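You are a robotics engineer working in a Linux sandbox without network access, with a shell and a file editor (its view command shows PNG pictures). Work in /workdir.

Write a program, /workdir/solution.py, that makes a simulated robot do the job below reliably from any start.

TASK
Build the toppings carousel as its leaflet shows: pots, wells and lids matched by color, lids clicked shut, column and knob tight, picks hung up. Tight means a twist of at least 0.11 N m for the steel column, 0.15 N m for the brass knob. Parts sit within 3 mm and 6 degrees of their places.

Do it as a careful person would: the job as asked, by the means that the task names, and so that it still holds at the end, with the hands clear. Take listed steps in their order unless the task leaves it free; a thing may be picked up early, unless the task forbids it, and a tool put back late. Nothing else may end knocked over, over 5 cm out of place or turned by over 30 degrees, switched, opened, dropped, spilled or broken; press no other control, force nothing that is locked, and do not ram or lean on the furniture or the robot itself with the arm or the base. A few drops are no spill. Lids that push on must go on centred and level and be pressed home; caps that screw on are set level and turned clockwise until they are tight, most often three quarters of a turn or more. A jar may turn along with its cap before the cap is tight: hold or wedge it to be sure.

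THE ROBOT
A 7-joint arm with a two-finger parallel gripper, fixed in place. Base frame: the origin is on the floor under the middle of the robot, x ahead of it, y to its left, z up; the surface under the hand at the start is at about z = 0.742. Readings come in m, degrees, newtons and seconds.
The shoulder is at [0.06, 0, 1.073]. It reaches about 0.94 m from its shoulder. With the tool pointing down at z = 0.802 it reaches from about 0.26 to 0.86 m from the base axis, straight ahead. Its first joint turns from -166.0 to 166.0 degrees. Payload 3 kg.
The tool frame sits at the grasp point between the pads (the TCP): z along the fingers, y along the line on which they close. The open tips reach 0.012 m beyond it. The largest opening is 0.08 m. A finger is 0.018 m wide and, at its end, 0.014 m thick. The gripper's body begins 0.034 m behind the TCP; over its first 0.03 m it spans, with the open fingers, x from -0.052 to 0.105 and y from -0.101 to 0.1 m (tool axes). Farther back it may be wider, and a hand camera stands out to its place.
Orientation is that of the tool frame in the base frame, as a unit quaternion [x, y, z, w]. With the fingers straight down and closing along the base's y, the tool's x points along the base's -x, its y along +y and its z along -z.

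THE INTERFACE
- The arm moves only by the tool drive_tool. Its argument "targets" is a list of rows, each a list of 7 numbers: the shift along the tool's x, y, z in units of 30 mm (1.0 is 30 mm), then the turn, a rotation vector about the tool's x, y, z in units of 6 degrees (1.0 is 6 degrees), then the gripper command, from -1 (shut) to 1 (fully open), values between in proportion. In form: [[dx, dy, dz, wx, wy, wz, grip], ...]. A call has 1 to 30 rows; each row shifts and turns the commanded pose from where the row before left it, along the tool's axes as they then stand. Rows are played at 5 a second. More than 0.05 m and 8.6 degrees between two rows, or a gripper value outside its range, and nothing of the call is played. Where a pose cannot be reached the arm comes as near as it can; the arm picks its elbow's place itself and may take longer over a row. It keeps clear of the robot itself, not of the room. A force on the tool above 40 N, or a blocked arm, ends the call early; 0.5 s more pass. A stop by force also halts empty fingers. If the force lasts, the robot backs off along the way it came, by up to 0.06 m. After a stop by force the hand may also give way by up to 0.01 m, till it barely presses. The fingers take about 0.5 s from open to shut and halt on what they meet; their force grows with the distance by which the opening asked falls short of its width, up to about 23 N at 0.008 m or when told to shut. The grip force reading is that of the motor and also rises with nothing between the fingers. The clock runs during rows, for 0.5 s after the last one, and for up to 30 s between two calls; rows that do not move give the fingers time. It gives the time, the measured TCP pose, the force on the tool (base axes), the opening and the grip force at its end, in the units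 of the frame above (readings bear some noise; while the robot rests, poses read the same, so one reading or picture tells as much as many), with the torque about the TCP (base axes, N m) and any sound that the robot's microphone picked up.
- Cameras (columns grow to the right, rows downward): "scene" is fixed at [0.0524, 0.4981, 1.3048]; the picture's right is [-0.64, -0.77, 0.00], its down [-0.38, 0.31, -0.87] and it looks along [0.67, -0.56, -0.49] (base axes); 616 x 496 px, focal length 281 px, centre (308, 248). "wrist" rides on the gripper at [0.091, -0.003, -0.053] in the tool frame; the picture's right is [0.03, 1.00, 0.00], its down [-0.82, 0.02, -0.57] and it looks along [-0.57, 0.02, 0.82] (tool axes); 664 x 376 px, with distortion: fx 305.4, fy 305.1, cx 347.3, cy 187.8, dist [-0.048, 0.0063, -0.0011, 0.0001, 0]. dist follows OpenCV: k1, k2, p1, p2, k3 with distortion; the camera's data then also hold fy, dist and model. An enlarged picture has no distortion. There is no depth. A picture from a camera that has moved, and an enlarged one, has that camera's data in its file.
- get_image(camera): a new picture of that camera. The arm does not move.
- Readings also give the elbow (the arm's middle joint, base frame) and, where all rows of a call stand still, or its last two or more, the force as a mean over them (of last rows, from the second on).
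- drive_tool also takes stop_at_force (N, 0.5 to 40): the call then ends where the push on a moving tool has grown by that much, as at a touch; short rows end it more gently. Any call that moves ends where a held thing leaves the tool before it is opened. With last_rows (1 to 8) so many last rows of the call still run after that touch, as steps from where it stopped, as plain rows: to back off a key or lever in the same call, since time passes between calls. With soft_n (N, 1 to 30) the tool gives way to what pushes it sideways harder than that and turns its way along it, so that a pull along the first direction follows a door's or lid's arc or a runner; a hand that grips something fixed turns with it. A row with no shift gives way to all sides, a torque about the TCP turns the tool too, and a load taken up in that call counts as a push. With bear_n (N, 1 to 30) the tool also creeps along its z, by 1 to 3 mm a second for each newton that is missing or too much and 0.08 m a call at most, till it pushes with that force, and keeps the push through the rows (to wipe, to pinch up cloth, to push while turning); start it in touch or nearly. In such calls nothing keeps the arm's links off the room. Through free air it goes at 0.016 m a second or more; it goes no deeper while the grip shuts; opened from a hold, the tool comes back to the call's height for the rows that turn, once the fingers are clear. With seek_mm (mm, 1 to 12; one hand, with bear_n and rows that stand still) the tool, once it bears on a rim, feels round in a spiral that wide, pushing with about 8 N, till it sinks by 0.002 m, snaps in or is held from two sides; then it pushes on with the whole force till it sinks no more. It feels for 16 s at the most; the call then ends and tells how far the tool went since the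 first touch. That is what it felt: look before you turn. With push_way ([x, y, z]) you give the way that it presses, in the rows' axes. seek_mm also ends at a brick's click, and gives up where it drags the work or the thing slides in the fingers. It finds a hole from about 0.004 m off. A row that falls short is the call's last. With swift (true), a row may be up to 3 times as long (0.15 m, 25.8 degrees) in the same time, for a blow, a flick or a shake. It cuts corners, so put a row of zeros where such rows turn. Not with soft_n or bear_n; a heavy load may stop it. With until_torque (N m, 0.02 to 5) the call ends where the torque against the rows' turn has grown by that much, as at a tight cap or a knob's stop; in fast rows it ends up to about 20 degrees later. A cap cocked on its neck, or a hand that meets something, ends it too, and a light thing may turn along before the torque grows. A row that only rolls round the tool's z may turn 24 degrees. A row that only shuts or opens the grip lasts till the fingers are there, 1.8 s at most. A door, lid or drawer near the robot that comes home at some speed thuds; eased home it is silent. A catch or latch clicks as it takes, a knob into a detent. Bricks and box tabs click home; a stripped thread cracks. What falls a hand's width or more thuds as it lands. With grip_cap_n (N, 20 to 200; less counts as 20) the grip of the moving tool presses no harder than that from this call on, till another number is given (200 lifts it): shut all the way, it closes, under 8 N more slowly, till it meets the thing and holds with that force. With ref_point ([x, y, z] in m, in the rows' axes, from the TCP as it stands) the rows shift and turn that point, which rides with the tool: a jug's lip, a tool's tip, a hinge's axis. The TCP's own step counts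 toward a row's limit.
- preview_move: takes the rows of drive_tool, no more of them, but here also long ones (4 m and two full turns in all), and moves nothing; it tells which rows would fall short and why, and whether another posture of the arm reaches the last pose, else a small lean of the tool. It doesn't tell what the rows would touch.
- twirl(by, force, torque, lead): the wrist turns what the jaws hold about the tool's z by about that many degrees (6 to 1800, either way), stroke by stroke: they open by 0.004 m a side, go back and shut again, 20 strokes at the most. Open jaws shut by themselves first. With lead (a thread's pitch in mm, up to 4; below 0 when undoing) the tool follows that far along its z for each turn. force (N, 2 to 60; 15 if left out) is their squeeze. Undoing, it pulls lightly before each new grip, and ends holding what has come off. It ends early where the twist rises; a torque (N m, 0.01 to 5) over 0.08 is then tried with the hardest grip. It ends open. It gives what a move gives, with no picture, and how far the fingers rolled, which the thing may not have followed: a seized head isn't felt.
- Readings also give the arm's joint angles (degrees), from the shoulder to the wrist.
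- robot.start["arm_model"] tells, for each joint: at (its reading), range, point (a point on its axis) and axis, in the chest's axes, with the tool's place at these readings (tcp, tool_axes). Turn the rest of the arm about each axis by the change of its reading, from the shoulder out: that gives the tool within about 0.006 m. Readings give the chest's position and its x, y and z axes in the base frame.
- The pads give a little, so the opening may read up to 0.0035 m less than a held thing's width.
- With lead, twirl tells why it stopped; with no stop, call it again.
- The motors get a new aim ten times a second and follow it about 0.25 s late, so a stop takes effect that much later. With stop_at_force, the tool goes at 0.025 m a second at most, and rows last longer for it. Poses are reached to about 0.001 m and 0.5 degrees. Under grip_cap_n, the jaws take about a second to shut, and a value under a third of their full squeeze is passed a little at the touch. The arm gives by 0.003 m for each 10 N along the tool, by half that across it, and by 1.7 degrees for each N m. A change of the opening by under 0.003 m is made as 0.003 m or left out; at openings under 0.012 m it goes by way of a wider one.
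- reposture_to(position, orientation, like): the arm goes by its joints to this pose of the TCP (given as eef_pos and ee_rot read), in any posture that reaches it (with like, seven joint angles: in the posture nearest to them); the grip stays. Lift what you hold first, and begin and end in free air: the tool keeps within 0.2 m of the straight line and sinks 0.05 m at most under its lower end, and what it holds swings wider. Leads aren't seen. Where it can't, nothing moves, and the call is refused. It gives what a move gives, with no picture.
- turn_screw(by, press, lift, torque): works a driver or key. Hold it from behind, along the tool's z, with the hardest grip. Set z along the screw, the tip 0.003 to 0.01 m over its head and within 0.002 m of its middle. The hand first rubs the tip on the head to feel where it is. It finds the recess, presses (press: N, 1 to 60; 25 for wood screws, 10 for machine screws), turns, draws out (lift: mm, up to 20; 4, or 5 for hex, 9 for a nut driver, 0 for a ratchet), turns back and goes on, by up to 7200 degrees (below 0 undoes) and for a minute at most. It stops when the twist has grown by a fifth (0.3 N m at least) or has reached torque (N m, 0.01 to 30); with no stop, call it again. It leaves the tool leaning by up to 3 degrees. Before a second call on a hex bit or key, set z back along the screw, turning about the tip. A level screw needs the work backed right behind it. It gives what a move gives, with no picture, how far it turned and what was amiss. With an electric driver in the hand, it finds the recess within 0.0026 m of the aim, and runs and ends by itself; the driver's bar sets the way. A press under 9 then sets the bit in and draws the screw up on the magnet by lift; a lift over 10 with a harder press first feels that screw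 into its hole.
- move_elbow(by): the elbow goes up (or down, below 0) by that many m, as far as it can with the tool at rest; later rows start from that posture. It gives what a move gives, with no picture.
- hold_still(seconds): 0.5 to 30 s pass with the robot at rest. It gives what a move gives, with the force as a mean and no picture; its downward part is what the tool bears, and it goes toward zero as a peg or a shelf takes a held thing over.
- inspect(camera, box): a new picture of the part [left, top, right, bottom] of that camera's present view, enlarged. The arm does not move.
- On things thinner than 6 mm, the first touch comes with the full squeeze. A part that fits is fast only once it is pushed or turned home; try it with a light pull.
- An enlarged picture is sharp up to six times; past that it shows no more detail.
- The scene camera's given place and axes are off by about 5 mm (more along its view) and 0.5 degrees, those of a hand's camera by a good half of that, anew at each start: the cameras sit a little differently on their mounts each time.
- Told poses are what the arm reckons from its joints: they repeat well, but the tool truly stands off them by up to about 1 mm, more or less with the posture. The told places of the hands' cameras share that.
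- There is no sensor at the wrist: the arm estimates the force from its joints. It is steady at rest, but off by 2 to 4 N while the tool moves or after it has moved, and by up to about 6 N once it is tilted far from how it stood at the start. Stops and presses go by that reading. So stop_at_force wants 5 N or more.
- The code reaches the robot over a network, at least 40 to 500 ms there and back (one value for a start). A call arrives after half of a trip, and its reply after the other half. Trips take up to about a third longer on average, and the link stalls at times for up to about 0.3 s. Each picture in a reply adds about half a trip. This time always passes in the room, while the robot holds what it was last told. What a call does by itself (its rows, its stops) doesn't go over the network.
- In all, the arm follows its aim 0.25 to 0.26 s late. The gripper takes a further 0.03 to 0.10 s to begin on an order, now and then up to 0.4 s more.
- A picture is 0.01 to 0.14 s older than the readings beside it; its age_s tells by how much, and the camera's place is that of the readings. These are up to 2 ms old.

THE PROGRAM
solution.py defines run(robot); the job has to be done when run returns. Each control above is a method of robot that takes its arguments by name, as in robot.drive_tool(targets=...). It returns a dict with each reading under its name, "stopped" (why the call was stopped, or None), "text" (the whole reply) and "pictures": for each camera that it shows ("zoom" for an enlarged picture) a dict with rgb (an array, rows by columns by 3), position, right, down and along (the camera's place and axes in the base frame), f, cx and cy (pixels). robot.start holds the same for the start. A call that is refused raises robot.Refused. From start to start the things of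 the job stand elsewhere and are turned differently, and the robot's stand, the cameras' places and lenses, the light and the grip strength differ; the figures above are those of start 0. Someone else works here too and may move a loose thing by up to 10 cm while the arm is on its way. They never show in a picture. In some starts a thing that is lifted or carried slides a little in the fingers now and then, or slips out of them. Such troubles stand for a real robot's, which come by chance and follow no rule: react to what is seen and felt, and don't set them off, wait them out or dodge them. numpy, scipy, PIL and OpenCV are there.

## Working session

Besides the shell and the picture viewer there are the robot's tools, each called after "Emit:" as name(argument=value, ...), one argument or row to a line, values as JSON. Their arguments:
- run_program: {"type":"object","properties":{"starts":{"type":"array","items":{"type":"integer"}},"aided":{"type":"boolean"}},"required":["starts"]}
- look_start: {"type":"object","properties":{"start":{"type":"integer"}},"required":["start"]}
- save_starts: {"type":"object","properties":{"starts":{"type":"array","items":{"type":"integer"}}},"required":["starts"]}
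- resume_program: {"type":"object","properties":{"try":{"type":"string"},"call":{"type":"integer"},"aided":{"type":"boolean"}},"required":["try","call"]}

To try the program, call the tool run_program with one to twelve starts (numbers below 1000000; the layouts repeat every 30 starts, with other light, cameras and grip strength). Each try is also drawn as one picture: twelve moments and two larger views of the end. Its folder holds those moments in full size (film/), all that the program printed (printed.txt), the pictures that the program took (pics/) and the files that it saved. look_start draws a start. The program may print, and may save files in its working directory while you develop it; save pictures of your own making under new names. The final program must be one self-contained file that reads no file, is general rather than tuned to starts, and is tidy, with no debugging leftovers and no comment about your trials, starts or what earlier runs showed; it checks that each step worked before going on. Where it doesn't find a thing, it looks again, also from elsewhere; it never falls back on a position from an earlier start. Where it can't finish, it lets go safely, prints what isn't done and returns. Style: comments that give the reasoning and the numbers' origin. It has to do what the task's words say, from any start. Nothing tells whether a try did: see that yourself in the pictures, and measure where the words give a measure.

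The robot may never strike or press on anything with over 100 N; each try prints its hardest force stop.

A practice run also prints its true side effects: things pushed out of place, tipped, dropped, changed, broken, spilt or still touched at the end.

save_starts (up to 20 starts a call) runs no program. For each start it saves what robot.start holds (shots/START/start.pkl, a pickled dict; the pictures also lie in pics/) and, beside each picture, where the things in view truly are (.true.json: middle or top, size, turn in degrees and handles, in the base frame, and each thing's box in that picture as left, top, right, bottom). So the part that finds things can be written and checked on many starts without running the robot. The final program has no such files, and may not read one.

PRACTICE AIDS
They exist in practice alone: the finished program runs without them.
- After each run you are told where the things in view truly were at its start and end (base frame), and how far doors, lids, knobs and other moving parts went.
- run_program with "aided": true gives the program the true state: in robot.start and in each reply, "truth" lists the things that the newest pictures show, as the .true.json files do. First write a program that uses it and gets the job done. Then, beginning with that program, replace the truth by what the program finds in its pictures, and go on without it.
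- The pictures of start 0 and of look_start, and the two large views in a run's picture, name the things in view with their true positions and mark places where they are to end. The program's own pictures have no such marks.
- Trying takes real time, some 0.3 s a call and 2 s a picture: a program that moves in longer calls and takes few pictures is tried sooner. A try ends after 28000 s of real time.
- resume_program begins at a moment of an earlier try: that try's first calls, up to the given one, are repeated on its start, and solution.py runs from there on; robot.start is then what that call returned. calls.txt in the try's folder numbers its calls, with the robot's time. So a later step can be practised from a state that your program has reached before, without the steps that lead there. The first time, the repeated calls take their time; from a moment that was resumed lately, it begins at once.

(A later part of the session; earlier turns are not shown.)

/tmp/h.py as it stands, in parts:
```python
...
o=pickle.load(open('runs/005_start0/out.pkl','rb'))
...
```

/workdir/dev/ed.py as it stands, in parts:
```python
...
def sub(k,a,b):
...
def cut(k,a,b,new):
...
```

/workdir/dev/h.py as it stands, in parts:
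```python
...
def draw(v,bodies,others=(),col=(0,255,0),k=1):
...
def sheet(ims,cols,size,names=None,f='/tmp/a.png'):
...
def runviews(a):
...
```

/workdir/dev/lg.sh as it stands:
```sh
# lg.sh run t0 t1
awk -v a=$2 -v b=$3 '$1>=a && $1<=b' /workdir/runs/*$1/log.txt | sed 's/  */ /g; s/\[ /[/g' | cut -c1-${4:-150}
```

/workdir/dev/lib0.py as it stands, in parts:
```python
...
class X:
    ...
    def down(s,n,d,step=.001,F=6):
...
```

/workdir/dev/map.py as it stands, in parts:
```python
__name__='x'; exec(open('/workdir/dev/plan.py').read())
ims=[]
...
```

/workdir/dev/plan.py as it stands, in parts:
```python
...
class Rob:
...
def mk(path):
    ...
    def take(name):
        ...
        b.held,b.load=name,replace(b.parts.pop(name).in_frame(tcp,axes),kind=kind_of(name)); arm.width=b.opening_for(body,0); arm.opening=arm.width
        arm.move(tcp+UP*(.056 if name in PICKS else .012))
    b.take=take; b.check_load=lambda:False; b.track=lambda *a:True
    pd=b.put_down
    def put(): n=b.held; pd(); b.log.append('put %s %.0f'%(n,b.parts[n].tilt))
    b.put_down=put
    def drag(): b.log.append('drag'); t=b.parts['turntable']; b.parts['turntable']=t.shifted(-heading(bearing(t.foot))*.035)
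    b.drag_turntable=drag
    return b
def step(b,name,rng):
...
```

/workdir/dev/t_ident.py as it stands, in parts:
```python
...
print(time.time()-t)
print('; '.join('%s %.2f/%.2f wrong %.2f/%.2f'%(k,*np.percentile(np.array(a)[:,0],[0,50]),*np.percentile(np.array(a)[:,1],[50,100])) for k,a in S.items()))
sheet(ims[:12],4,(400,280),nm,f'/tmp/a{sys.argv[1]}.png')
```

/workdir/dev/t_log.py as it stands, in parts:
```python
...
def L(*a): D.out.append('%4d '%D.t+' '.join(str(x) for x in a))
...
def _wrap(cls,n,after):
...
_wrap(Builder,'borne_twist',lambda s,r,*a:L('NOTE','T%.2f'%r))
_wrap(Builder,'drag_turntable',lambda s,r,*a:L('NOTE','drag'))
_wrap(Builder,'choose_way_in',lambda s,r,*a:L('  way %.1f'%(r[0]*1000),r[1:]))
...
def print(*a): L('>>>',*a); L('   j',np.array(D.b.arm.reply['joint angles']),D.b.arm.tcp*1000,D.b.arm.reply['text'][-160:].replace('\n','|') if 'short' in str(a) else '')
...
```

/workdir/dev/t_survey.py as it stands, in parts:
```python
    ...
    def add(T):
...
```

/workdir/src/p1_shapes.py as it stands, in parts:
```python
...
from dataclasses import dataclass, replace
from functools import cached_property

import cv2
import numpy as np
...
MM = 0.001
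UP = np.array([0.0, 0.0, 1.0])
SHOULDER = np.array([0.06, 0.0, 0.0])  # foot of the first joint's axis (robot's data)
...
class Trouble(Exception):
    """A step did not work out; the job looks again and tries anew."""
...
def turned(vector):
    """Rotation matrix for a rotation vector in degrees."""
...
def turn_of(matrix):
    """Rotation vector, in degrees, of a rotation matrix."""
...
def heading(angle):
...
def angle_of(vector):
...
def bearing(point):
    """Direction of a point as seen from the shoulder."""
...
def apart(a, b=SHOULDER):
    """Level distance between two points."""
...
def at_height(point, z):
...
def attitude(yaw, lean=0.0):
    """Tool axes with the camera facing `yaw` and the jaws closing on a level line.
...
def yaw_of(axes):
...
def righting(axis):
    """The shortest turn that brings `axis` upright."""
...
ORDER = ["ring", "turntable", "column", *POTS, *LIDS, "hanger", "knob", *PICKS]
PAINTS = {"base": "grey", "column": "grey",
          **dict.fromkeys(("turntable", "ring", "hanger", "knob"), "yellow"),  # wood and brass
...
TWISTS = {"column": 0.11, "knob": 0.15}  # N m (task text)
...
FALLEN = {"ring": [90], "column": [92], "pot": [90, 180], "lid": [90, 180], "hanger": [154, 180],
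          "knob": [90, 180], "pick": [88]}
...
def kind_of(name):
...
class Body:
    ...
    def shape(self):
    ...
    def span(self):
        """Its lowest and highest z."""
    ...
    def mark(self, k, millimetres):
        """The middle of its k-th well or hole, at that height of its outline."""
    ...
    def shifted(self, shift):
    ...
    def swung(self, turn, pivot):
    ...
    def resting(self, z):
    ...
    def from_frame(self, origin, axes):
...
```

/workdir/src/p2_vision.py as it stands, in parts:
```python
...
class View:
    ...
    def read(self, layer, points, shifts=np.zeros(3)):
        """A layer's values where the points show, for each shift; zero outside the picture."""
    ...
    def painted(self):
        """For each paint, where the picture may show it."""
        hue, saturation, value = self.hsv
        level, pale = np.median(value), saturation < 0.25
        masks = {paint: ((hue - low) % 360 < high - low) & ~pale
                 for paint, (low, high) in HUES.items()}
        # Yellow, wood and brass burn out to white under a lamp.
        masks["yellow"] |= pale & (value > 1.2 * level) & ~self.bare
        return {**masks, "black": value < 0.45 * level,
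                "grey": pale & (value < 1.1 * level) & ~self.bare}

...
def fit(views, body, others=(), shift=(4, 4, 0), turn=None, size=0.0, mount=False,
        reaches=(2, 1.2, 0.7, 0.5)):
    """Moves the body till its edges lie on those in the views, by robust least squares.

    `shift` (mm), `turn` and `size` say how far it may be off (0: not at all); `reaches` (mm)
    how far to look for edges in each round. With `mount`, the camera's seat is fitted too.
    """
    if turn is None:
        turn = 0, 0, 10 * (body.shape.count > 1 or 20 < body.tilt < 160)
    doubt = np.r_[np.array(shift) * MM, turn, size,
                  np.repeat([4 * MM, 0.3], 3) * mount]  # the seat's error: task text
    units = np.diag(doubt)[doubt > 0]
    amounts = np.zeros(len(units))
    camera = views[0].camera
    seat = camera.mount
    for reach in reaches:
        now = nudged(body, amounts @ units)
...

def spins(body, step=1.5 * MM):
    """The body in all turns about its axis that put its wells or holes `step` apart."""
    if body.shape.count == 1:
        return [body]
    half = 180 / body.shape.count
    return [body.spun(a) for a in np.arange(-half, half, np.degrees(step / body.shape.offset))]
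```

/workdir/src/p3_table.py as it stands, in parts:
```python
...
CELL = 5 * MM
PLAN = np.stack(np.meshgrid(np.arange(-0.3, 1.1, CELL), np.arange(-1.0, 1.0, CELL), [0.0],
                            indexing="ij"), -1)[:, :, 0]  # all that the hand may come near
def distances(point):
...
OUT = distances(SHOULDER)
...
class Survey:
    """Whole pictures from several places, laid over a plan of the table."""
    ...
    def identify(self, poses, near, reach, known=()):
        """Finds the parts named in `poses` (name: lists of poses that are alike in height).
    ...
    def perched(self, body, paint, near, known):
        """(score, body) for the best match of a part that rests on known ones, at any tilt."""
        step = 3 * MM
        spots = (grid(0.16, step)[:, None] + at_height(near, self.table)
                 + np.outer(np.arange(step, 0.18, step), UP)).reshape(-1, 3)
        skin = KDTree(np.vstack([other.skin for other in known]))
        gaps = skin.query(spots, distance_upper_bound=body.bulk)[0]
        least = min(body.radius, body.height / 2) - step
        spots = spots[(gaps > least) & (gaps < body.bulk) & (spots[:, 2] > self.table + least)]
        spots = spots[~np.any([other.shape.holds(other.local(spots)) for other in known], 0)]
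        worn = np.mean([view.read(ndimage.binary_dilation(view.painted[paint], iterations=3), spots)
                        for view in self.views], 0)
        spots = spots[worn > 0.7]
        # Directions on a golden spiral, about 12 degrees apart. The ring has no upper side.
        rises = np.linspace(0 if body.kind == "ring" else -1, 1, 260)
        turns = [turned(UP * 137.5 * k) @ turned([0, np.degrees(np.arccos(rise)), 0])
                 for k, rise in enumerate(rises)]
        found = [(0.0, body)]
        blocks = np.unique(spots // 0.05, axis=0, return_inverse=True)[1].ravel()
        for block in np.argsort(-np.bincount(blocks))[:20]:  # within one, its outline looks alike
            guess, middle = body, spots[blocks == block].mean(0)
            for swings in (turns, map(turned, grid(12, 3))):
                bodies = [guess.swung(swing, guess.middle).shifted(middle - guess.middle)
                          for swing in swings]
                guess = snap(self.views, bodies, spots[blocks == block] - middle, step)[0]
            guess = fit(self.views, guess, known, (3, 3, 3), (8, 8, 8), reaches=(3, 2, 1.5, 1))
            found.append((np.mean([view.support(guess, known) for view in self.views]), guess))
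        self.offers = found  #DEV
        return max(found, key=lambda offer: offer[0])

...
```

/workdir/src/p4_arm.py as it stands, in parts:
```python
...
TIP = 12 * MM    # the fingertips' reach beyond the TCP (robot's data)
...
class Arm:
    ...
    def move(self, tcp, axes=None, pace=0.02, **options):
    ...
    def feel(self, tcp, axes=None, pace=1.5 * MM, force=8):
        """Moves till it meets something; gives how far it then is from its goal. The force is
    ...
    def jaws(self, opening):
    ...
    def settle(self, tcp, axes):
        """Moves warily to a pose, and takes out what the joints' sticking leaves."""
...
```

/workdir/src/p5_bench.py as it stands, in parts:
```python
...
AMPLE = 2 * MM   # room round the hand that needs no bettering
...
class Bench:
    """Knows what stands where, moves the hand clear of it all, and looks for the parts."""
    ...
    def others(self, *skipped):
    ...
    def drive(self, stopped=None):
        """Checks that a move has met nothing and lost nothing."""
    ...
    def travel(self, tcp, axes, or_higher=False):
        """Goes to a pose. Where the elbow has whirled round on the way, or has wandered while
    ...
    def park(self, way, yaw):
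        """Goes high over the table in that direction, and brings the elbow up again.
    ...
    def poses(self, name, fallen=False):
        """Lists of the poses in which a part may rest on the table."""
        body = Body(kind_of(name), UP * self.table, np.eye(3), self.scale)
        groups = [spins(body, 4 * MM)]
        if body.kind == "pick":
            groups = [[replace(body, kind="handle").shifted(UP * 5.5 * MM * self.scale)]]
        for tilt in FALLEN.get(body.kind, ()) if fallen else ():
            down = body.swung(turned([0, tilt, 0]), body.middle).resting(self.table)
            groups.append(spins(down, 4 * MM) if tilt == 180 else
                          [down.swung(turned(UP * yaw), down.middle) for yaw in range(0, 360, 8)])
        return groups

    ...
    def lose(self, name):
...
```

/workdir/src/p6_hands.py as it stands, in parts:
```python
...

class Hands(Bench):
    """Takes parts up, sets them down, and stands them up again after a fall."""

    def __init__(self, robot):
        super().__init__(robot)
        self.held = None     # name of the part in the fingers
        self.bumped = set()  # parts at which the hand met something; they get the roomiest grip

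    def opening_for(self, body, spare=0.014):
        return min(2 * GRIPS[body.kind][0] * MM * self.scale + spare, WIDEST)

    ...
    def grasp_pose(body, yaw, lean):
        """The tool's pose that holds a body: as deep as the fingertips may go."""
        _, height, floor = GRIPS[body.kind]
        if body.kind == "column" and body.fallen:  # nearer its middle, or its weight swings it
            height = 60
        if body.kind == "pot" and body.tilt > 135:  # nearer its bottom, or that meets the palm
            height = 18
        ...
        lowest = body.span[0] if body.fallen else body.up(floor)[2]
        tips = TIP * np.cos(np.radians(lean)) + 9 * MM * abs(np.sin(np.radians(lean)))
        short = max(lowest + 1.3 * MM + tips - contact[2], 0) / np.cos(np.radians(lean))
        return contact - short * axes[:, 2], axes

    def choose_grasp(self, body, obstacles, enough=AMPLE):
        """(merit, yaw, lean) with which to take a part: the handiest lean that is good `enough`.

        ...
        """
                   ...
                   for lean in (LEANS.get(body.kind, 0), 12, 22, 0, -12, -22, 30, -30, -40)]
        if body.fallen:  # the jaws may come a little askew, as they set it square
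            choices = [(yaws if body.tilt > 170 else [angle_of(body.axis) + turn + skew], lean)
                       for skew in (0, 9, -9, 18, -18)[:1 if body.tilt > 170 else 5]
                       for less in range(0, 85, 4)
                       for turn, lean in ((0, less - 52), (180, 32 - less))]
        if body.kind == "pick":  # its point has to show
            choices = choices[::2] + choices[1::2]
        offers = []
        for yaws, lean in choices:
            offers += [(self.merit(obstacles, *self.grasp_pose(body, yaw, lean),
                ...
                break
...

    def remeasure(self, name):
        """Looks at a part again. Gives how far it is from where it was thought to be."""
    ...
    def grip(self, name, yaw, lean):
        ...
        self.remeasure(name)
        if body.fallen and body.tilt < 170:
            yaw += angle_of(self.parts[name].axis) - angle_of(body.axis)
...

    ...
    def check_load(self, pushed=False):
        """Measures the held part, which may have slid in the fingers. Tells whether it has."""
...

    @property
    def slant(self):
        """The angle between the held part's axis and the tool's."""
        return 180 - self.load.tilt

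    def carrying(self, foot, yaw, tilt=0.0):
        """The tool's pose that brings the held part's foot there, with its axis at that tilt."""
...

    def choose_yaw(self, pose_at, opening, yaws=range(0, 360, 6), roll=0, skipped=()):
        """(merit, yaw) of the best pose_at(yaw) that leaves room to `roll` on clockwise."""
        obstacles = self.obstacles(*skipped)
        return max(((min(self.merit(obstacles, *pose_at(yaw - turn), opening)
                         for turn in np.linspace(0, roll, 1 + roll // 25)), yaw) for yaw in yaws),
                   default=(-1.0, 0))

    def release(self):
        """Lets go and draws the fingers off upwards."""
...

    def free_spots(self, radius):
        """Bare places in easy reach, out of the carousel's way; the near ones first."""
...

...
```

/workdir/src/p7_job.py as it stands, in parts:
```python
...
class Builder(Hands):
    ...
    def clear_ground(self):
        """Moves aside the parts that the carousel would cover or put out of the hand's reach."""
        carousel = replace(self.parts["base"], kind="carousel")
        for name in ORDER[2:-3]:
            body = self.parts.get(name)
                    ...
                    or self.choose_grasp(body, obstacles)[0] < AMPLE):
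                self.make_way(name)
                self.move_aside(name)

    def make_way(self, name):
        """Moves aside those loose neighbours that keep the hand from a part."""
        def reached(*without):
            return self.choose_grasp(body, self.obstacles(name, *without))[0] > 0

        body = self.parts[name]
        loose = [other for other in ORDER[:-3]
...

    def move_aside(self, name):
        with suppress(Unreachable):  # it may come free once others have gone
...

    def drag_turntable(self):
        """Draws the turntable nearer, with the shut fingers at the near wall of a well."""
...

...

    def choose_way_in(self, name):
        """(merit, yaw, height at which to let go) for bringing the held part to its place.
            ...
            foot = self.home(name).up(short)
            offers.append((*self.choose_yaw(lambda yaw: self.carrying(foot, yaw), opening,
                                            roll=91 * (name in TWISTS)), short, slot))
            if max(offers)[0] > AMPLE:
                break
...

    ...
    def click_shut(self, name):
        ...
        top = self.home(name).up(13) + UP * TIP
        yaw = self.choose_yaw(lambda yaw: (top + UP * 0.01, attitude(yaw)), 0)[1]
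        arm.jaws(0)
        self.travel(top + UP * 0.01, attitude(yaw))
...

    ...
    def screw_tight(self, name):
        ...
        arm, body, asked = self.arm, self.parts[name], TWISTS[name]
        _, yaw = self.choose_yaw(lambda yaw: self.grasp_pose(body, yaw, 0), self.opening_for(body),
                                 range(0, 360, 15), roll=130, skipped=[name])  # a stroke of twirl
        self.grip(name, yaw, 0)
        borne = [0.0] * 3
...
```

```bash
cd /workdir && cat dev/h.py | head -60; cat dev/t_perch.py; cat dev/ed.py
```

```text
"""offline harness"""
import glob,pickle,time,sys
for f in sorted(glob.glob('/workdir/src/p*.py')): exec(compile(open(f).read(),f,'exec'))
np.set_printoptions(precision=2,suppress=True,linewidth=170)
KIND={'carousel base':'base','brass ring':'ring','bamboo turntable':'turntable','pick hanger':'hanger','fruit pick':'pick','steel column':'column','brass knob':'knob'}
def truth_bodies(T):
    tt=[t for t in T if t['name']=='bamboo turntable'][0]; s=tt['size'][0]/.18
    out={};B=[t for t in T if t['name']=='carousel base'][0]; zs=[]
    for t in T:
        n=t['name']; k=KIND.get(n); name=k
        if n.endswith('topping pot'): k='pot'; name=n.split()[0]+' pot'
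        if n.endswith('pot lid'): k='lid'; name=n.split()[0]+' lid'
        if not k: continue
        if k=='column' and max(t['size'])<.095: continue
        if k=='pick': name='pick %d'%sum(q.startswith('pick') for q in out)
        ax=turned(UP*(t['yaw']-90)); out[name]=Body(k,np.array(t['centre'])-UP*SHAPES[k].height*s/2,ax,s)
        if k!='pick': zs.append(out[name].foot[2])
    return out,s,np.median(zs)
def load(n):
    o=pickle.load(open(f'/workdir/data/s{n}.pkl','rb')); mount=Camera()
    V={k:View(p,mount,p['hand']) for k,p in o.items() if isinstance(p,dict) and 'hand' in p}
    c=V['first'].blurred[:250,150:500].reshape(-1,3); mount.white=np.median(c/c[:,1:2],0)
    return o,V,mount,*truth_bodies(o['truth'])
ALL=[int(f[-6:-4]) for f in sorted(glob.glob('/workdir/data/s*.pkl'))]
def draw(v,bodies,others=(),col=(0,255,0),k=1):
    im=cv2.resize((255*(v.rgb/255.)**.75).astype(np.uint8),None,fx=k,fy=k)
    for b in bodies:
        for p in v.edges(b,others)[1]:
            if abs(p).max()<1e4: cv2.circle(im,tuple(int(x) for x in ((p+.5)*k-.5)*16),10,col,-1,cv2.LINE_AA,4)
    return np.ascontiguousarray(im[::-1,::-1])
def sheet(ims,cols,size,names=None,f='/tmp/a.png'):
    o=[]
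    for i,im in enumerate(ims):
        k=min(size[0]/im.shape[1],size[1]/im.shape[0]); im=cv2.resize(im,None,fx=k,fy=k,interpolation=cv2.INTER_AREA); c=np.zeros((size[1],size[0],3),np.uint8); im=im[:size[1],:size[0]]; c[:im.shape[0],:im.shape[1]]=im
        if names: cv2.putText(c,str(names[i]),(3,12),0,.42,(255,255,0),1)
        o.append(c)
    while len(o)%cols: o.append(o[0]*0)
    cv2.imwrite(f,np.vstack([np.hstack(o[i:i+cols]) for i in range(0,len(o),cols)])[:,:,::-1])
def loadc(n):
    o,V,mount,T,s,z=load(n); m,foot,sc=pickle.load(open('/workdir/data/cal.pkl','rb'))[n]; mount.mount=m
    d=foot-at_height(T['base'].foot,z)
    T={k:replace(b,scale=sc,foot=at_height(b.foot+d,foot[2]+(5.5*MM*sc if b.kind=='pick' else 0))) for k,b in T.items()}
    return o,V,T,sc,foot[2]
def sil(v,b):
    m=np.zeros(v.rgb.shape[:2],np.uint8); a=np.linspace(0,6.283,24); c=b.shape.corners
    for (r0,z0),(r1,z1) in zip(c,np.roll(c,-1,0)):
        p=np.vstack([np.c_[r*np.cos(a),r*np.sin(a),z+0*a] for r,z in((r0,z0),(r1,z1))])
        cv2.fillConvexPoly(m,cv2.convexHull(np.clip(v.project(b.world(p)),-2000,2000).round().astype(np.int32)),1)
    return m
def runviews(a):
    out=[]
    for v in pickle.load(open(sorted(glob.glob(f'/workdir/runs/*{a}/views.pkl'))[-1],'rb')):
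        c=Camera(); c.mount=v['mount']; c.white=v['white']
        V=View(dict(rgb=cv2.imdecode(v['raw'],1),position=v['told'],right=v['axes'][:,0],down=v['axes'][:,1],along=v['axes'][:,2],f=v['f'],cx=v['c'][0]+.5,cy=v['c'][1]+.5),c,v['hand'])
        V.n,V.tag,V.body,V.others,V.extra=v['n'],v['tag'],Body(*v['body']),[Body(*o) for o in v['others']],v.get('extra'); out.append(V)
    return out
exec(open('/workdir/dev/h.py').read())
ims=[]
for a in sys.argv[1:]:
    run,n,*nm=a.split(':'); V=[v for v in runviews(run) if int(n)<=v.n<int(n)+4]; name,near,table=V[0].extra
    known=V[0].others
    if nm: name=nm[0]
    S=Survey(V,table); t=time.time()
    s,b=S.perched(Body(kind_of(name),UP*table,np.eye(3),known[0].scale),PAINTS[name],near,known)
    print(a,name,'%.0fs'%(time.time()-t),'%.2f'%s,b.middle*1000,'tilt %.0f'%b.tilt,np.array(sorted(o[0] for o in S.offers)[::-1][:6]),len(S.offers),np.array([v.support(b,known) for v in V]))
    for v in V:
        im=draw(v,[b],known,k=2); u,w=(np.array(im.shape[1::-1])-2*v.project(b.middle)).astype(int); ims.append(im[max(w-110,0):w+110,max(u-150,0):u+150])
sheet(ims,4,(300,220))
import glob
def _f(k): return glob.glob(f'/workdir/src/p{k}*.py')[0] if isinstance(k,int) else k
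def sub(k,a,b):
    f=_f(k); s=open(f).read(); assert s.count(a)==1,(f,s.count(a),a); open(f,'w').write(s.replace(a,b))
def cut(k,a,b,new):
    f=_f(k); s=open(f).read(); i=s.index(a); j=s.index(b,i+1) if b else len(s); open(f,'w').write(s[:i]+new+s[j:])
```

```bash
cd /workdir && mkdir -p old/v4 && cp src/*.py old/v4/ && cat > dev/t_seek.py <<'E'
exec(open('/workdir/dev/h.py').read())
import re
only=sys.argv[1].split(',') if len(sys.argv)>1 else None
if len(sys.argv)>2: exec(sys.argv[2])
ok=0;tot=0
for f in sorted(glob.glob('runs/0[2-9]*/log.txt')):
    seen=set();VV=None
    for l in open(f):
        m=re.search(r'SURVEY (.*?) (not found|\[.*?tilt \d+) true \((\[.*?\]), (\w+)\) #(\d+)',l)
        if not m or (m[1],m[3]) in seen or only and kind_of(m[1]) not in only: continue
        seen.add((m[1],m[3])); VV=VV or runviews(f.split('/')[1]); V=[v for v in VV if int(m[5])<=v.n<int(m[5])+4]
        if not V[0].extra: continue
        name,near,table=V[0].extra; true=np.array(eval(m[3]))
        if apart(true,near)>.22 or true[2]>table+.06: continue
        b=Bench.__new__(Bench); b.table=table; b.scale=V[0].others[0].scale
        S=Survey(V,table); r=S.identify({name:b.poses(name,True)},near,.22,V[0].others).get(name)
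        good=r is not None and apart(r.middle,true)<.006 and abs(r.tilt-int(m[4]))<15; ok+=good; tot+=1
        tr=[o[0] for o in S.offers if apart(o[2].middle,true)<.006 and abs(o[2].tilt-int(m[4]))<15]; fa=[o[0] for o in S.offers if not(apart(o[2].middle,true)<.006 and abs(o[2].tilt-int(m[4]))<15)]
        print('' if good else 'BAD',f[5:-8].replace('_start',':'),m[5],name,m[4],'%.2f/%.2f'%(max(tr,default=0),max(fa,default=0)),'' if good or r is None else 'tilt %.0f d%.0f'%(r.tilt,1000*apart(r.middle,true)),end=' |',flush=True)
print(ok,tot)
E
python3 dev/t_seek.py column; python3 - <<'E'
exec(open('/workdir/dev/ed.py').read())
sub(1,'PAINTS = {"base": "grey", "column": "grey",','PAINTS = {"base": "grey", "column": "steel",')
sub(2,'''        return {**masks, "black": value < 0.45 * level,
''','''        return {**masks, "black": value < 0.45 * level, "steel": pale & ~self.bare,
''')
E
python3 dev/t_seek.py column; cat dev/t_survey.py
```

```text
 020:61 4 column 91 0.53/0.12  | 020:62 4 column 91 0.49/0.27  | 020:65 4 column 91 0.39/0.11  | 026:129 31 column 0 0.60/0.00  | 030:132 27 column 0 0.69/0.20  | 030:134 27 column 91 0.36/0.00  |BAD 030:135 27 column 91 0.00/0.20  | 030:136 44 column 0 0.75/0.00  | 030:144 49 column 0 0.61/0.13  |8 9
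 020:61 4 column 91 0.61/0.00  | 020:62 4 column 91 0.40/0.27  | 020:65 4 column 91 0.49/0.38  | 026:129 31 column 0 0.60/0.00  | 030:132 27 column 0 0.69/0.33  | 030:134 27 column 91 0.37/0.00  |BAD 030:135 27 column 91 0.30/0.00  | 030:136 44 column 0 0.75/0.00  | 030:144 49 column 0 0.61/0.28  |8 9

import pickle
def run(robot):
    a=Arm(robot); out={'start':{k:v for k,v in robot.start.items()}}; truth={}
    def add(T):
        for t in T: truth[t['name'],tuple(t['centre'])]=t
    add(robot.start['truth'])
    insp=robot.inspect
    class R:
        drive_tool=staticmethod(robot.drive_tool)
        @staticmethod
        def inspect(**k):
            r=insp(**k); add(r['truth']); R.pic=r['pictures']['zoom']; return r
    a.robot=R
    def shot(n,*k):
        v=a.view(*k); out[n]=dict(R.pic,hand=v.hand)
    def go(p,ax):
        w0,w1=bearing(a.tcp),bearing(p); y0=wrapped(yaw_of(a.axes)-w0,45)+w0; y1=wrapped(yaw_of(ax)-w1,45)+w1
        A=turned(-UP*y0)@a.axes; B=turned(-UP*y1)@ax
        P=[(at_height(SHOULDER+heading(w0+(w1-w0)*t)*(apart(a.tcp)*(1-t)+apart(p)*t),a.tcp[2]*(1-t)+p[2]*t),turned(UP*(y0+(y1-y0)*t))@A@turned(t*turn_of(A.T@B))) for t in (.25,.5,.75,1)]
        s=a.follow(P,.04)
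        if s or a.chain.posture(p,ax) is None: print(s,a.chain.posture(p,ax),a.reply['joint angles'])
    B=np.array(robot.start['truth'][0]['centre']); az=bearing(B)
    w=round(az/45)*45
    go(at_height(SHOULDER+heading(w)*.45,1.08),attitude(w,-10)); shot('first')
    for k,(y,l,d) in enumerate(((0,0,.24),(-90,0,.24),(0,-25,.22),(90,22,.28),(180,-25,.22),(180,0,.24))):
        ax=attitude(az+y,l); go(a.facing(B,ax,d),ax); a.stay(1); shot(f'cal{k}',B,.072)
    for k,(o,r,l,z) in enumerate(((-38,.38,-15,1.06),(0,.38,-15,1.06),(38,.38,-15,1.06),(36,.66,-10,1.02),(12,.66,-10,1.02),(-12,.66,-10,1.02),(-36,.66,-10,1.02))):
        go(at_height(SHOULDER+heading(az+o)*r,z),attitude(az+o,l)); shot(f'wide{k}')
    go(at_height(SHOULDER+heading(az)*.6,1.05),attitude(az,30)); shot('leaflet')
    c=robot.start['pictures']['scene']['position']
    if c[2]<1.35 and c[0]>.3:
        p=np.array([.5,0,1.1]); go(p,attitude(angle_of(c-p),60)); shot('cam')
    out['truth']=list(truth.values())
    pickle.dump(out,open('out.pkl','wb'))
```

```bash
cd /workdir && bash dev/lg.sh 030_start134 234 345 150 | grep column; cat dev/t_ident.py | head -30; timeout 570 python3 dev/t_seek.py ring,knob,pick,hanger,pot,lid,turntable
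```

```text
 263 SURVEY column [667.8 77.8 753.6] tilt 92 true ([0.666, 0.08, 0.752], 91) #27 #28 #29 #30
 299 sight column #35 NONE sup 0.19 moved [0. 0.] d166 err[0.5 -2.7 1.6] tilt 91/92.0 yaw 115.0
 299 >>> Mishap: the column is not where it was.
 327 SURVEY column [666.6 79.2 753.6] tilt 92 true ([0.666, 0.08, 0.752], 91) #38 #39 #40 #41
exec(open('/workdir/dev/h.py').read())
import collections
S=collections.defaultdict(list); ims=[];nm=[]
for n in ALL[int(sys.argv[1])::2]:
    o,V,T,s,z=loadc(n); t=time.time(); vs=[v for k,v in V.items() if k[0] in 'wf']; Su=Survey(vs,z)
    area=(OUT>.2)&(OUT<.95)&(distances(T['base'].foot)<.62); P={}
    for name,paint in PAINTS.items():
        k=kind_of(name)
        b=Body(k,UP*z,np.eye(3),s) if k!='pick' else Body('handle',UP*(z+5.5*MM*s),np.eye(3),s)
        P[name]=[spins(b,4*MM)]
    F=Su.identify(P,area)
    for name in PAINTS:
        tr=[q for kk,q in T.items() if kk==name or (kind_of(name)=='pick' and q.kind=='pick')]
        if name not in F: print(n,name,'MISSING'); continue
        S[kind_of(name)].append((Su.scores[name],max([0]+[q[0] for q in Su.offers if q[1]==name and all(apart(q[2].foot,F[m].foot)>.01 for m in F if m==name or 'pick' in m)])))
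        if tr and min(apart(F[name].foot,q.foot) for q in tr)>.006: print(n,name,'WRONG %.2f %d'%(Su.scores[name],min(apart(F[name].foot,q.foot) for q in tr)*1000),len(tr))
    H=Su.heights(F.values())
    pickle.dump(({k:(b.kind,b.foot,b.axes,b.scale) for k,b in F.items()},H,Su.bare&Su.top),open(f'data/f{n}.pk','wb'))
    im=cv2.applyColorMap((H/.2*255).astype(np.uint8),cv2.COLORMAP_TURBO)[...,::-1].copy(); im[H==0]=np.where(Su.top,90,40)[H==0,None]
    for k,b in F.items(): cv2.circle(im,(int((b.foot[1]+1)/CELL),int((b.foot[0]+.3)/CELL)),int(b.radius/CELL+.5),(255,255,255),1)
    ims.append(im[::-1,::-1]); nm.append(n)
print(time.time()-t)
print('; '.join('%s %.2f/%.2f wrong %.2f/%.2f'%(k,*np.percentile(np.array(a)[:,0],[0,50]),*np.percentile(np.array(a)[:,1],[50,100])) for k,a in S.items()))
sheet(ims[:12],4,(400,280),nm,f'/tmp/a{sys.argv[1]}.png')
 020:61 19 red pot 90 0.65/0.21  | 020:61 34 blue lid 180 0.66/0.66  | 020:61 56 knob 90 0.44/0.32  |BAD 020:61 75 knob 86 0.29/0.36 tilt 0 d1 | 020:61 82 knob 180 0.71/0.54  | 020:61 104 hanger 0 0.71/0.35  |BAD 020:61 115 ring 0 0.00/0.78 tilt 0 d204 | 020:61 127 hanger 0 0.72/0.34  | 020:62 19 red pot 90 0.60/0.23  | 020:62 34 blue lid 180 0.63/0.62  | 020:62 76 knob 90 0.46/0.30  | 020:62 91 knob 86 0.50/0.36  | 020:62 98 knob 0 0.77/0.70  |BAD 020:62 109 hanger 13 0.37/0.47 tilt 180 d0 | 020:62 136 ring 90 0.60/0.25  | 020:65 19 red pot 90 0.61/0.22  |BAD 020:65 42 blue lid 180 0.57/0.61 tilt 0 d2 | 020:65 92 knob 90 0.54/0.34  | 020:65 115 knob 90 0.42/0.36  | 020:65 122 knob 0 0.61/0.41  | 020:65 133 hanger 0 0.77/0.34  | 020:65 144 ring 0 0.73/0.37  | 020:65 155 hanger 0 0.76/0.34  |BAD 021:87 5 first pick 0 0.79/0.79 tilt 88 d123 |BAD 021:87 20 second pick 0 0.81/0.35 tilt 88 d114 | 021:87 35 third pick 90 0.42/0.23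  | 022:87 5 first pick 0 0.78/0.78  | 022:87 9 second pick 0 0.78/0.78  | 022:87 13 third pick 90 0.73/0.78  | 022:87 30 second pick 90 0.73/0.71  | 022:87 63 third pick 90 0.61/0.28  | 023:101 157 knob 180 0.55/0.43  | 023:101 165 knob 90 0.45/0.32  | 023:102 82 purple pot 90 0.56/0.24  | 023:104 3 ring 0 0.80/0.26  | 023:108 131 hanger 0 0.80/0.31  | 023:98 24 turntable 0 0.65/0.00  | 025:114 5 ring 0 0.69/0.31  |BAD 025:114 13 ring 0 0.70/0.31  | 025:119 28 turntable 0 0.57/0.00  | 025:122 135 knob 90 0.53/0.36  | 025:124 137 knob 0 0.74/0.52  |BAD 025:128 55 green pot 75 0.00/0.19  | 026:112 5 ring 0 0.70/0.26  |BAD 026:125 9 ring 180 0.00/0.69 tilt 0 d1 | 026:125 13 yellow pot 0 0.51/0.42  | 026:125 83 yellow pot 90 0.55/0.24  | 026:126 76 purple pot 180 0.54/0.38  | 026:126 159 hanger 0 0.76/0.31  | 026:126 177 knob 0 0.68/0.54  | 026:127 44 blue pot 0 0.57/0.40  | 026:127 53 blue pot 0 0.48/0.41  |BAD 026:127 98 red lid 180 0.48/0.55 tilt 0 d0 | 026:129 67 green pot 0 0.56/0.31  | 026:129 85 yellow pot 0 0.66/0.43  | 026:129 171 knob 0 0.76/0.58  | 026:129 208 third pick 0 0.84/0.24  | 026:130 115 blue lid 0 0.74/0.57  | 026:130 169 hanger 0 0.78/0.32  | 030:131 68 green pot 0 0.72/0.42  | 030:131 77 green pot 90 0.63/0.16  | 030:132 64 green pot 0 0.66/0.32  | 030:132 109 blue lid 0 0.74/0.51  | 030:133 15 turntable 0 0.67/0.00  | 030:134 31 blue lid 0 0.71/0.56  | 030:134 120 blue lid 0 0.74/0.55  | 030:134 169 hanger 180 0.65/0.29  | 030:136 9 ring 0 0.80/0.35  | 030:136 167 knob 180 0.64/0.54  |BAD 030:136 240 first pick 90 0.00/0.75  | 030:137 52 green pot 90 0.61/0.19  | 030:137 133 hanger 0 0.77/0.31  | 030:137 159 knob 180 0.67/0.55  | 030:137 219 third pick 90 0.76/0.17  | 030:138 44 turntable 0 0.79/0.00  | 030:138 48 green pot 0 0.48/0.29  | 030:139 9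 ring 0 0.74/0.38  | 030:141 18 turntable 0 0.76/0.00  | 030:144 3 ring 0 0.64/0.32  | 030:144 28 turntable 0 0.61/0.00  | 030:144 168 knob 0 0.60/0.48  | 030:144 197 second pick 90 0.71/0.75  |71 82
```

```bash
cd /workdir && grep -h "sight column" runs/020_start6{1,2,5}/log.txt runs/030_start134/log.txt | grep "/92" | cut -c1-110; python3 - <<'E'
exec(open('/workdir/dev/h.py').read())
ims=[]
for r in('030_start134','020_start61','020_start65'):
    for v in runviews(r):
        if v.tag=='column' and v.body.fallen: ims.append(draw(v,[v.body]))
sheet(ims[:8],4,(380,380))
E
```

```text
 150   sight column #8  sup 0.77 moved [-2.5 -2.4] d123 err[-1.9  0.2  0.8] tilt 91/92.0 yaw -31.0
 155   sight column #9  sup 0.68 moved [1.2 1.8] d110 err[0.3 0.3 0.8] tilt 91/92.0 yaw -31.0
 147   sight column #8  sup 0.76 moved [ 1.  -2.8] d131 err[-2.7 -0.1  1. ] tilt 91/92.0 yaw -157.0
 152   sight column #9  sup 0.73 moved [-1.1  2.2] d118 err[-0.2 -0.1  1. ] tilt 91/92.0 yaw -157.0
 159   sight column #8  sup 0.76 moved [0.1 0.8] d129 err[-0.8 -0.2  0.8] tilt 91/92.0 yaw -148.0
 162   sight column #9  sup 0.69 moved [-0.1 -0. ] d111 err[-0.9 -0.3  0.8] tilt 91/92.0 yaw -148.0
 299   sight column #35 NONE sup 0.19 moved [0. 0.] d166 err[ 0.5 -2.7  1.6] tilt 91/92.0 yaw 115.0
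 363   sight column #42  sup 0.75 moved [-0.3 -2. ] d164 err[-0.9  0.7  1.6] tilt 91/92.0 yaw 115.0
 367   sight column #43  sup 0.77 moved [-0.4  0. ] d130 err[-1.2  0.8  1.6] tilt 91/92.0 yaw 115.0
 391   sight column #46  sup 0.77 moved [-0.1  0.4] d173 err[ 0.  -0.8  1.6] tilt 91/92.0 yaw 127.0
 395   sight column #47  sup 0.71 moved [0.5 0. ] d133 err[-0.4 -0.6  1.6] tilt 91/92.0 yaw 127.0
```

View /tmp/a.png

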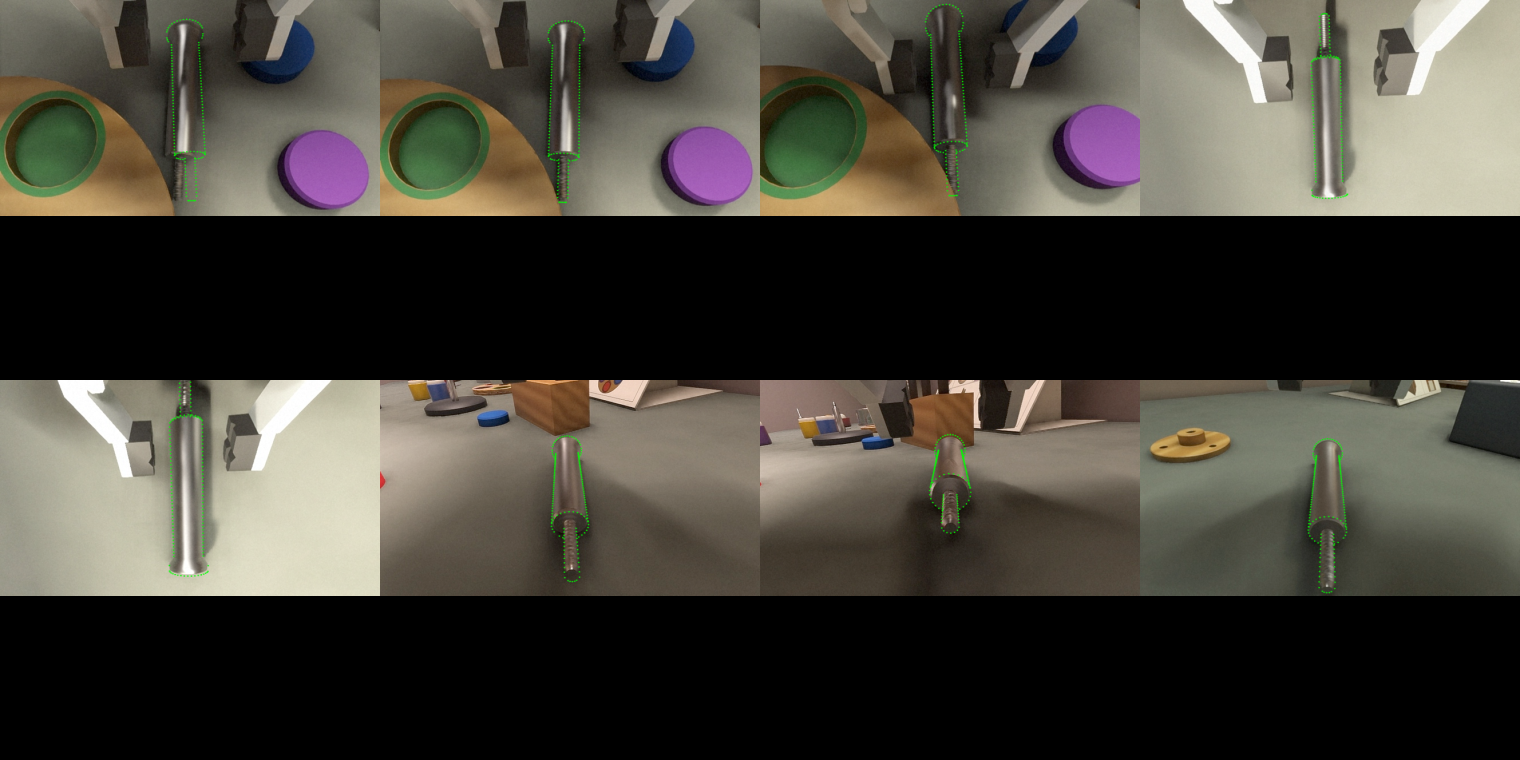

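```bash
cd /workdir && python3 - <<'E'
exec(open('/workdir/dev/ed.py').read())
cut(2,'def spins(','    if body.shape.count == 1:','''def spins(body, step=1.5 * MM):
    """The body in all turns that put its wells or holes `step` apart; if it lies, in nearby
    ones that put its ends so far apart."""
    if body.lies:
        return [body.swung(turned(UP * angle), body.middle)
                for angle in np.arange(-16, 16, np.degrees(step / body.bulk))]
''')
sub(2,'body.shape.count > 1 or 20 < body.tilt < 160','body.shape.count > 1 or body.lies')
sub(1,'''    @property
    def pivot(self):''','''    @property
    def lies(self):
        return 20 < self.tilt < 160

    @property
    def pivot(self):''')
sub(5,'''            groups.append(spins(down, 4 * MM) if tilt == 180 else
                          [down.swung(turned(UP * yaw), down.middle) for yaw in range(0, 360, 8)])
''','''            yaws = range(0, 360, 4 if body.bulk > 0.04 else 8)  # its ends come 4 to 5 mm apart
            groups.append([down.swung(turned(UP * yaw), down.middle) for yaw in yaws]
                          if down.lies else spins(down, 4 * MM))
''')
sub(3,'np.arange(step, 0.18, step)','np.arange(step, 0.21 * body.scale, step)')
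# grasps
cut(6,'        if body.fallen:  # the jaws may come','        offers = []','''        if body.fallen:  # the jaws may come a little askew, as they set it square
            shy = 80 * (body.kind == "pick")  # with the camera below, its point would not show
            costs = sorted((less + abs(skew) + shy * (turn > 0), turn + skew, lean)
                           for skew in ((0, 9, -9, 18, -18) if body.lies else [0])
                           for less in range(0, 85, 4)
                           for turn, lean in ((0, less - 52), (180, 32 - less)))
            choices = [([angle_of(body.axis) + turn] if body.lies else yaws, lean)
                       for _, turn, lean in costs]
''')
sub(6,'if body.fallen and body.tilt < 170:','if body.lies:')
cut(6,'    def free_spots(',None,'''    def roominess(self, radius, *skipped):
        """For each cell of the plan, how well a part of that radius would lie there: on bare
        table, in easy reach and out of the carousel's way. Beyond 45 mm, room counts little."""
        taken = ~self.top | (self.heights > 0.012)
        for body in (self.carousel, *self.others(*skipped)):
            taken |= distances(body.middle) < (body.bulk if body.fallen else body.radius)
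        room = CELL * (ndimage.distance_transform_edt(~taken)
                       - ndimage.distance_transform_edt(taken)) - radius
        return np.minimum(room, 0.04 + room / 9) - 3 * (abs(OUT - 0.57) - 0.14).clip(0)

    def settled(self, tcp, axes):
        """How the held part comes to rest when it is let go from this pose of the tool."""
        body = replace(self.load.from_frame(tcp, axes), scale=self.scale)
        rest = min([0, *FALLEN.get(body.kind, ())], key=lambda rest: abs(rest - body.tilt))
        sway = turned(turn_of(righting(body.axis)) * (1 - rest / max(body.tilt, 1)))
        return body.swung(sway, body.middle).resting(self.table)

    def choose_rest(self):
        """Spot, yaw and tilt at which to let the held part go: upright, or so nearly that it
        rights itself, if the hand can swing that far; else on its side. A pick can only lie.
        With foresight, the next grip has room beside the built carousel, and can lean enough."""
        def poses_at(yaw):
            yield self.carrying(spot, yaw, tilt)
            body = self.settled(*self.carrying(spot, yaw, tilt))
            if foresight and body.lies:
                yield self.grasp_pose(body, angle_of(body.axis), -48)

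        load, spots = self.load, []
        tilts = (88, 70, 50) if load.kind == "pick" else (0, 6, 12, 90, 92, 94, 98, 106, 180)
        worth = self.roominess(load.radius + 0.07 * (self.slant > 45)) - distances(self.arm.tcp) / 6
        for _ in range(5):
            spots.append(PLAN.reshape(-1, 3)[worth.argmax()] + UP * self.table)
            worth[distances(spots[-1]) < 0.08] = -np.inf
        for foresight in (True, False):
            obstacles = np.vstack([self.obstacles(), *[self.carousel.skin] * foresight])
            for tilt, spot in product(tilts, spots):
                merit, yaw = self.choose_yaw(poses_at, self.opening_for(load), obstacles, 12)
                if merit > 2 * AMPLE * foresight:
                    return spot, yaw, tilt
        raise Trouble(f"no room to put the {self.held} down")

    def put_down(self):
        arm, name = self.arm, self.held
        spot, yaw, tilt = self.choose_rest()
        self.travel(*self.carrying(spot + UP * 0.02, yaw, tilt))
        self.check_load()
        self.drive(arm.move(*self.carrying(spot + UP * 0.008, yaw, tilt)))
        arm.feel(*self.carrying(spot - UP * 0.002, yaw, tilt), force=6)
        body = self.settled(arm.tcp, arm.axes)
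        self.release()
        self.parts[name] = body

    # ---- parts that no grip gets at

    @staticmethod
    def holds(body, way):
        """(fingertips' place, yaw, opening) for each hold by which a part can be drawn that way:
        shut fingers in a well or behind the part, or the jaws on the ends of a short one."""
        ahead, floor = heading(way), max(body.span[0], body.span[1] - 0.03)
        if body.kind == "turntable":
            wells = sorted((body.mark(k, 6.3) for k in range(5)), key=apart)[:2]
            return [(well + ahead * 5 * MM, yaw, 0) for well in wells
                    for yaw in bearing(well) + np.array([0, 180, -30, 30, -90, 90])]
        skin = body.skin - body.middle
        back = (skin @ ahead)[abs(skin @ heading(way + 90)) < 0.018].min() - 0.013
        holds = [(at_height(body.middle + ahead * back, floor), way + turn, 0) for turn in (0, 180)]
        if abs(body.tilt - 90) < 10 and body.height < 0.06:
            holds[:0] = [(at_height(body.middle, floor), angle_of(body.axis) + turn,
                          body.height + 0.014) for turn in (90, -90)]
        return holds

    def hold_pose(self, body, way, number, lean):
        place, yaw, opening = self.holds(body, way)[number]
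        axes = attitude(yaw, lean)
        return at_height(place - TIP * axes[:, 2], place[2] + tips_depth(lean)), axes, opening

    def choose_hold(self, name, *without):
        """(way, number of the hold, lean) to draw a part to a roomier place; None if none does."""
        body, obstacles = self.parts[name], self.obstacles(name, *without)
        worth, nearest = self.roominess(body.radius, name, *without), KDTree(obstacles).query

        def worth_of(shift):
            return worth.flat[distances(body.middle + shift).argmin()]

        for way in sorted(range(0, 360, 20), key=lambda way: -worth_of(heading(way) * PULL)):
            shifts = np.linspace(0, heading(way) * PULL, 5)
            gaps = [nearest(body.skin + shift)[0].min() for shift in shifts]
            if worth_of(shifts[-1]) > worth_of(0) and min(gaps[1:]) > min(gaps[0], 6 * MM):
                for lean, number in product((0, 12, -12, 22, -22, 30, -30, -38, -45),
                                            range(len(self.holds(body, way)))):
                    tcp, axes, opening = self.hold_pose(body, way, number, lean)
                    if all(self.merit(obstacles, tcp + shift, axes, opening) > 0
                           for shift in shifts[::2]):
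                        return way, number, lean
        return None

    def draw_out(self, name):
        """Draws a part along the table, into the open or within reach."""
        arm, choice = self.arm, self.choose_hold(name)
        if not choice:
            self.lose(name)
            raise Trouble(f"no way to the {name}")
        tcp, axes, opening = self.hold_pose(self.parts[name], *choice)
        over = UP * (self.parts[name].span[1] - tcp[2] + 0.025)
        arm.jaws(opening)
        self.park(bearing(tcp), yaw_of(axes))
        self.travel(tcp + over + UP * 0.03, axes)
        if self.remeasure(name) > 8 * MM:
            raise Trouble(f"the {name} moved")
        tcp, axes, _ = self.hold_pose(self.parts[name], *choice)
        self.drive(arm.settle(tcp + over, axes))
        self.lose(name)
        if arm.feel(tcp, axes, 3 * MM) < 3 * MM:
            arm.jaws(0)
            arm.feel(tcp + heading(choice[0]) * PULL + UP * MM, axes, 3 * MM, force=12)
            arm.jaws(opening)
        self.drive(arm.move(arm.aim[0] + over, axes, 0.01))
''')
sub(6,'''    def choose_yaw(self, pose_at, opening, yaws=range(0, 360, 6), roll=0, skipped=()):
        """(merit, yaw) of the best pose_at(yaw) that leaves room to `roll` on clockwise."""
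        obstacles = self.obstacles(*skipped)
        return max(((min(self.merit(obstacles, *pose_at(yaw - turn), opening)
                         for turn in np.linspace(0, roll, 1 + roll // 25)), yaw) for yaw in yaws),
                   default=(-1.0, 0))
''','''    def choose_yaw(self, poses_at, opening, obstacles, step=6):
        """(merit, yaw) for the yaw at which the worst of poses_at(yaw) is best."""
        return max((min(self.merit(obstacles, *pose, opening) for pose in poses_at(yaw)), yaw)
                   for yaw in range(0, 360, step))
''')
sub(6,'''        tips = TIP * np.cos(np.radians(lean)) + 9 * MM * abs(np.sin(np.radians(lean)))
        short = max(lowest + 1.3 * MM + tips - contact[2], 0) / np.cos(np.radians(lean))
''','''        short = max(lowest + tips_depth(lean) - contact[2], 0) / np.cos(np.radians(lean))
''')
sub(6,'''class Hands(Bench):''','''PULL = 0.04  # how far a part is drawn at a time


def tips_depth(lean):
    """How high over a floor the TCP has to stay: the pads' lowest edge, and the arm's error."""
    return TIP * np.cos(np.radians(lean)) + 9 * MM * abs(np.sin(np.radians(lean))) + 1.3 * MM


class Hands(Bench):''')
sub(6,'''    def opening_for(''','''    @property
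    def carousel(self):
        return replace(self.parts["base"], kind="carousel")

    def opening_for(''')
# job
sub(7,'''        carousel = replace(self.parts["base"], kind="carousel")
''','''        carousel = self.carousel
''')
sub(7,'''                self.make_way(name)
                self.move_aside(name)
''','''                self.make_way(name, self.can_grip)
                self.move_aside(name)
''')
cut(7,'    def make_way(','    def move_aside','''    def can_grip(self, name, *without):
        return self.choose_grasp(self.parts[name], self.obstacles(name, *without))[0] > 0

    def make_way(self, name, works):
        """Moves aside those loose neighbours without which something `works` for a part."""
        middle = self.parts[name].middle
        loose = [other for other in ORDER[:-3]
                 if other in self.parts and other not in (name, *self.built)]
        loose = sorted(loose, key=lambda other: apart(self.parts[other].middle, middle))[:4]
        if not works(name) and works(name, *loose):
            for other in loose[::-1]:
                if works(name, *set(loose) - {other}):
                    loose.remove(other)
            for other in loose:
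                self.move_aside(other)

''')
cut(7,'    def drag_turntable(','    def choose_way_in','')
sub(7,'''                self.make_way(name)
                try:
                    self.take(name)
                except Unreachable:
                    if name != "turntable":
                        raise
                    self.drag_turntable()
                    continue
''','''                self.make_way(name, self.can_grip)
                try:
                    self.take(name)
                except Unreachable:
                    self.make_way(name, self.choose_hold)
                    self.draw_out(name)
                    continue
''')
sub(7,'''            offers.append((*self.choose_yaw(lambda yaw: self.carrying(foot, yaw), opening,
                                            roll=91 * (name in TWISTS)), short, slot))
''','''            best = self.choose_yaw(lambda yaw: [self.carrying(foot, yaw - roll) for roll in rolls],
                                   opening, self.obstacles())
            offers.append((*best, short, slot))
''')
sub(7,'''        offers = []
        for slot, short in choices:''','''        offers, rolls = [], (0, 30, 60, 91) if name in TWISTS else [0]  # to start a thread
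        for slot, short in choices:''')
sub(7,'''        yaw = self.choose_yaw(lambda yaw: (top + UP * 0.01, attitude(yaw)), 0)[1]
''','''        _, yaw = self.choose_yaw(lambda yaw: [(top + UP * 0.01, attitude(yaw))], 0,
                                 self.obstacles())
''')
sub(7,'''        _, yaw = self.choose_yaw(lambda yaw: self.grasp_pose(body, yaw, 0), self.opening_for(body),
                                 range(0, 360, 15), roll=130, skipped=[name])  # a stroke of twirl
''','''        stroke = range(0, 131, 26)  # of twirl
        _, yaw = self.choose_yaw(lambda yaw: [self.grasp_pose(body, yaw - a, 0) for a in stroke],
                                 self.opening_for(body), self.obstacles(name), 15)
''')
sub(1,'from functools import cached_property\n','from functools import cached_property\nfrom itertools import product\n')
sub('/workdir/dev/t_log.py',"_wrap(Builder,'drag_turntable',lambda s,r,*a:L('NOTE','drag'))","_wrap(Hands,'draw_out',lambda s,r,*a:L('NOTE','drag'))\n_wrap(Hands,'choose_hold',lambda s,r,*a:L('  hold',r,a))")
cut('/workdir/dev/plan.py',"    def drag():","    return b",'''    def drag(n):
        c=b.choose_hold(n); b.log.append('drag %s'%(c,))
        if not c: raise Trouble('no hold')
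        b.parts[n]=b.parts[n].shifted(heading(c[0])*(PULL-.004))
    b.draw_out=drag; b.park=lambda *a:0
''')
E
python3 dev/t_seek.py column
cat > /tmp/t2.py <<'E'
__name__='x'; exec(open('/workdir/dev/plan.py').read())
for run,pos in (('030_start133',(.8864,.3585)),('030_start141',(.8105,.4884)),('025_start119',.937),('025_start119',.92),('025_start115',.92),('030_start137',.91),('025_start113',.91)):
    b=mk(f'runs/{run}/state1.pkl'); t=b.parts['turntable']; t0=time.time()
    if type(pos)==float: pos=(SHOULDER+heading(bearing(t.foot))*pos)[:2]
    b.parts['turntable']=replace(t,foot=np.r_[pos,t.foot[2]]); rng=np.random.default_rng(0)
    try: step(b,'ring',rng); step(b,'turntable',rng)
    except Trouble as e: b.log.append('FAIL %s'%e)
    print(run,'%.0fs'%(time.time()-t0),b.log)
E
python3 /tmp/t2.py
```

```text
 020:61 4 column 91 0.60/0.00  | 020:62 4 column 91 0.40/0.27  | 020:65 4 column 91 0.50/0.11  | 026:129 31 column 0 0.60/0.00  | 030:132 27 column 0 0.69/0.39  | 030:134 27 column 91 0.50/0.00  | 030:135 27 column 91 0.38/0.28  | 030:136 44 column 0 0.75/0.00  | 030:144 49 column 0 0.61/0.29  |9 9
030_start133 10s ['put knob 0', 'drag (180, 0, 22)', 'turntable L30(14) r0.87']
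030_start141 9s ['put knob 0', 'drag (240, 0, 12)', 'turntable L30(13) r0.86']
025_start119 15s ['put blue lid 0', 'drag (240, 7, -38)', 'drag (240, 6, 22)', 'turntable L30(13) r0.87']
025_start119 12s ['put blue lid 0', 'drag (240, 6, 30)', 'turntable L-40(10) r0.89']
025_start115 16s ['put red lid 0', '!reach0/1 ring r0.47 y10', 'put green lid 0', 'put column 0', 'knob L12(14) r0.80', 'put knob 0', 'drag (220, 1, -22)', 'turntable L-40(11) r0.88']
030_start137 11s ['drag (200, 1, -22)', 'turntable L30(14) r0.88']
025_start113 14s ['put blue pot 0', 'put yellow lid 0', 'drag (180, 0, 22)', 'turntable L-40(14) r0.88']
```

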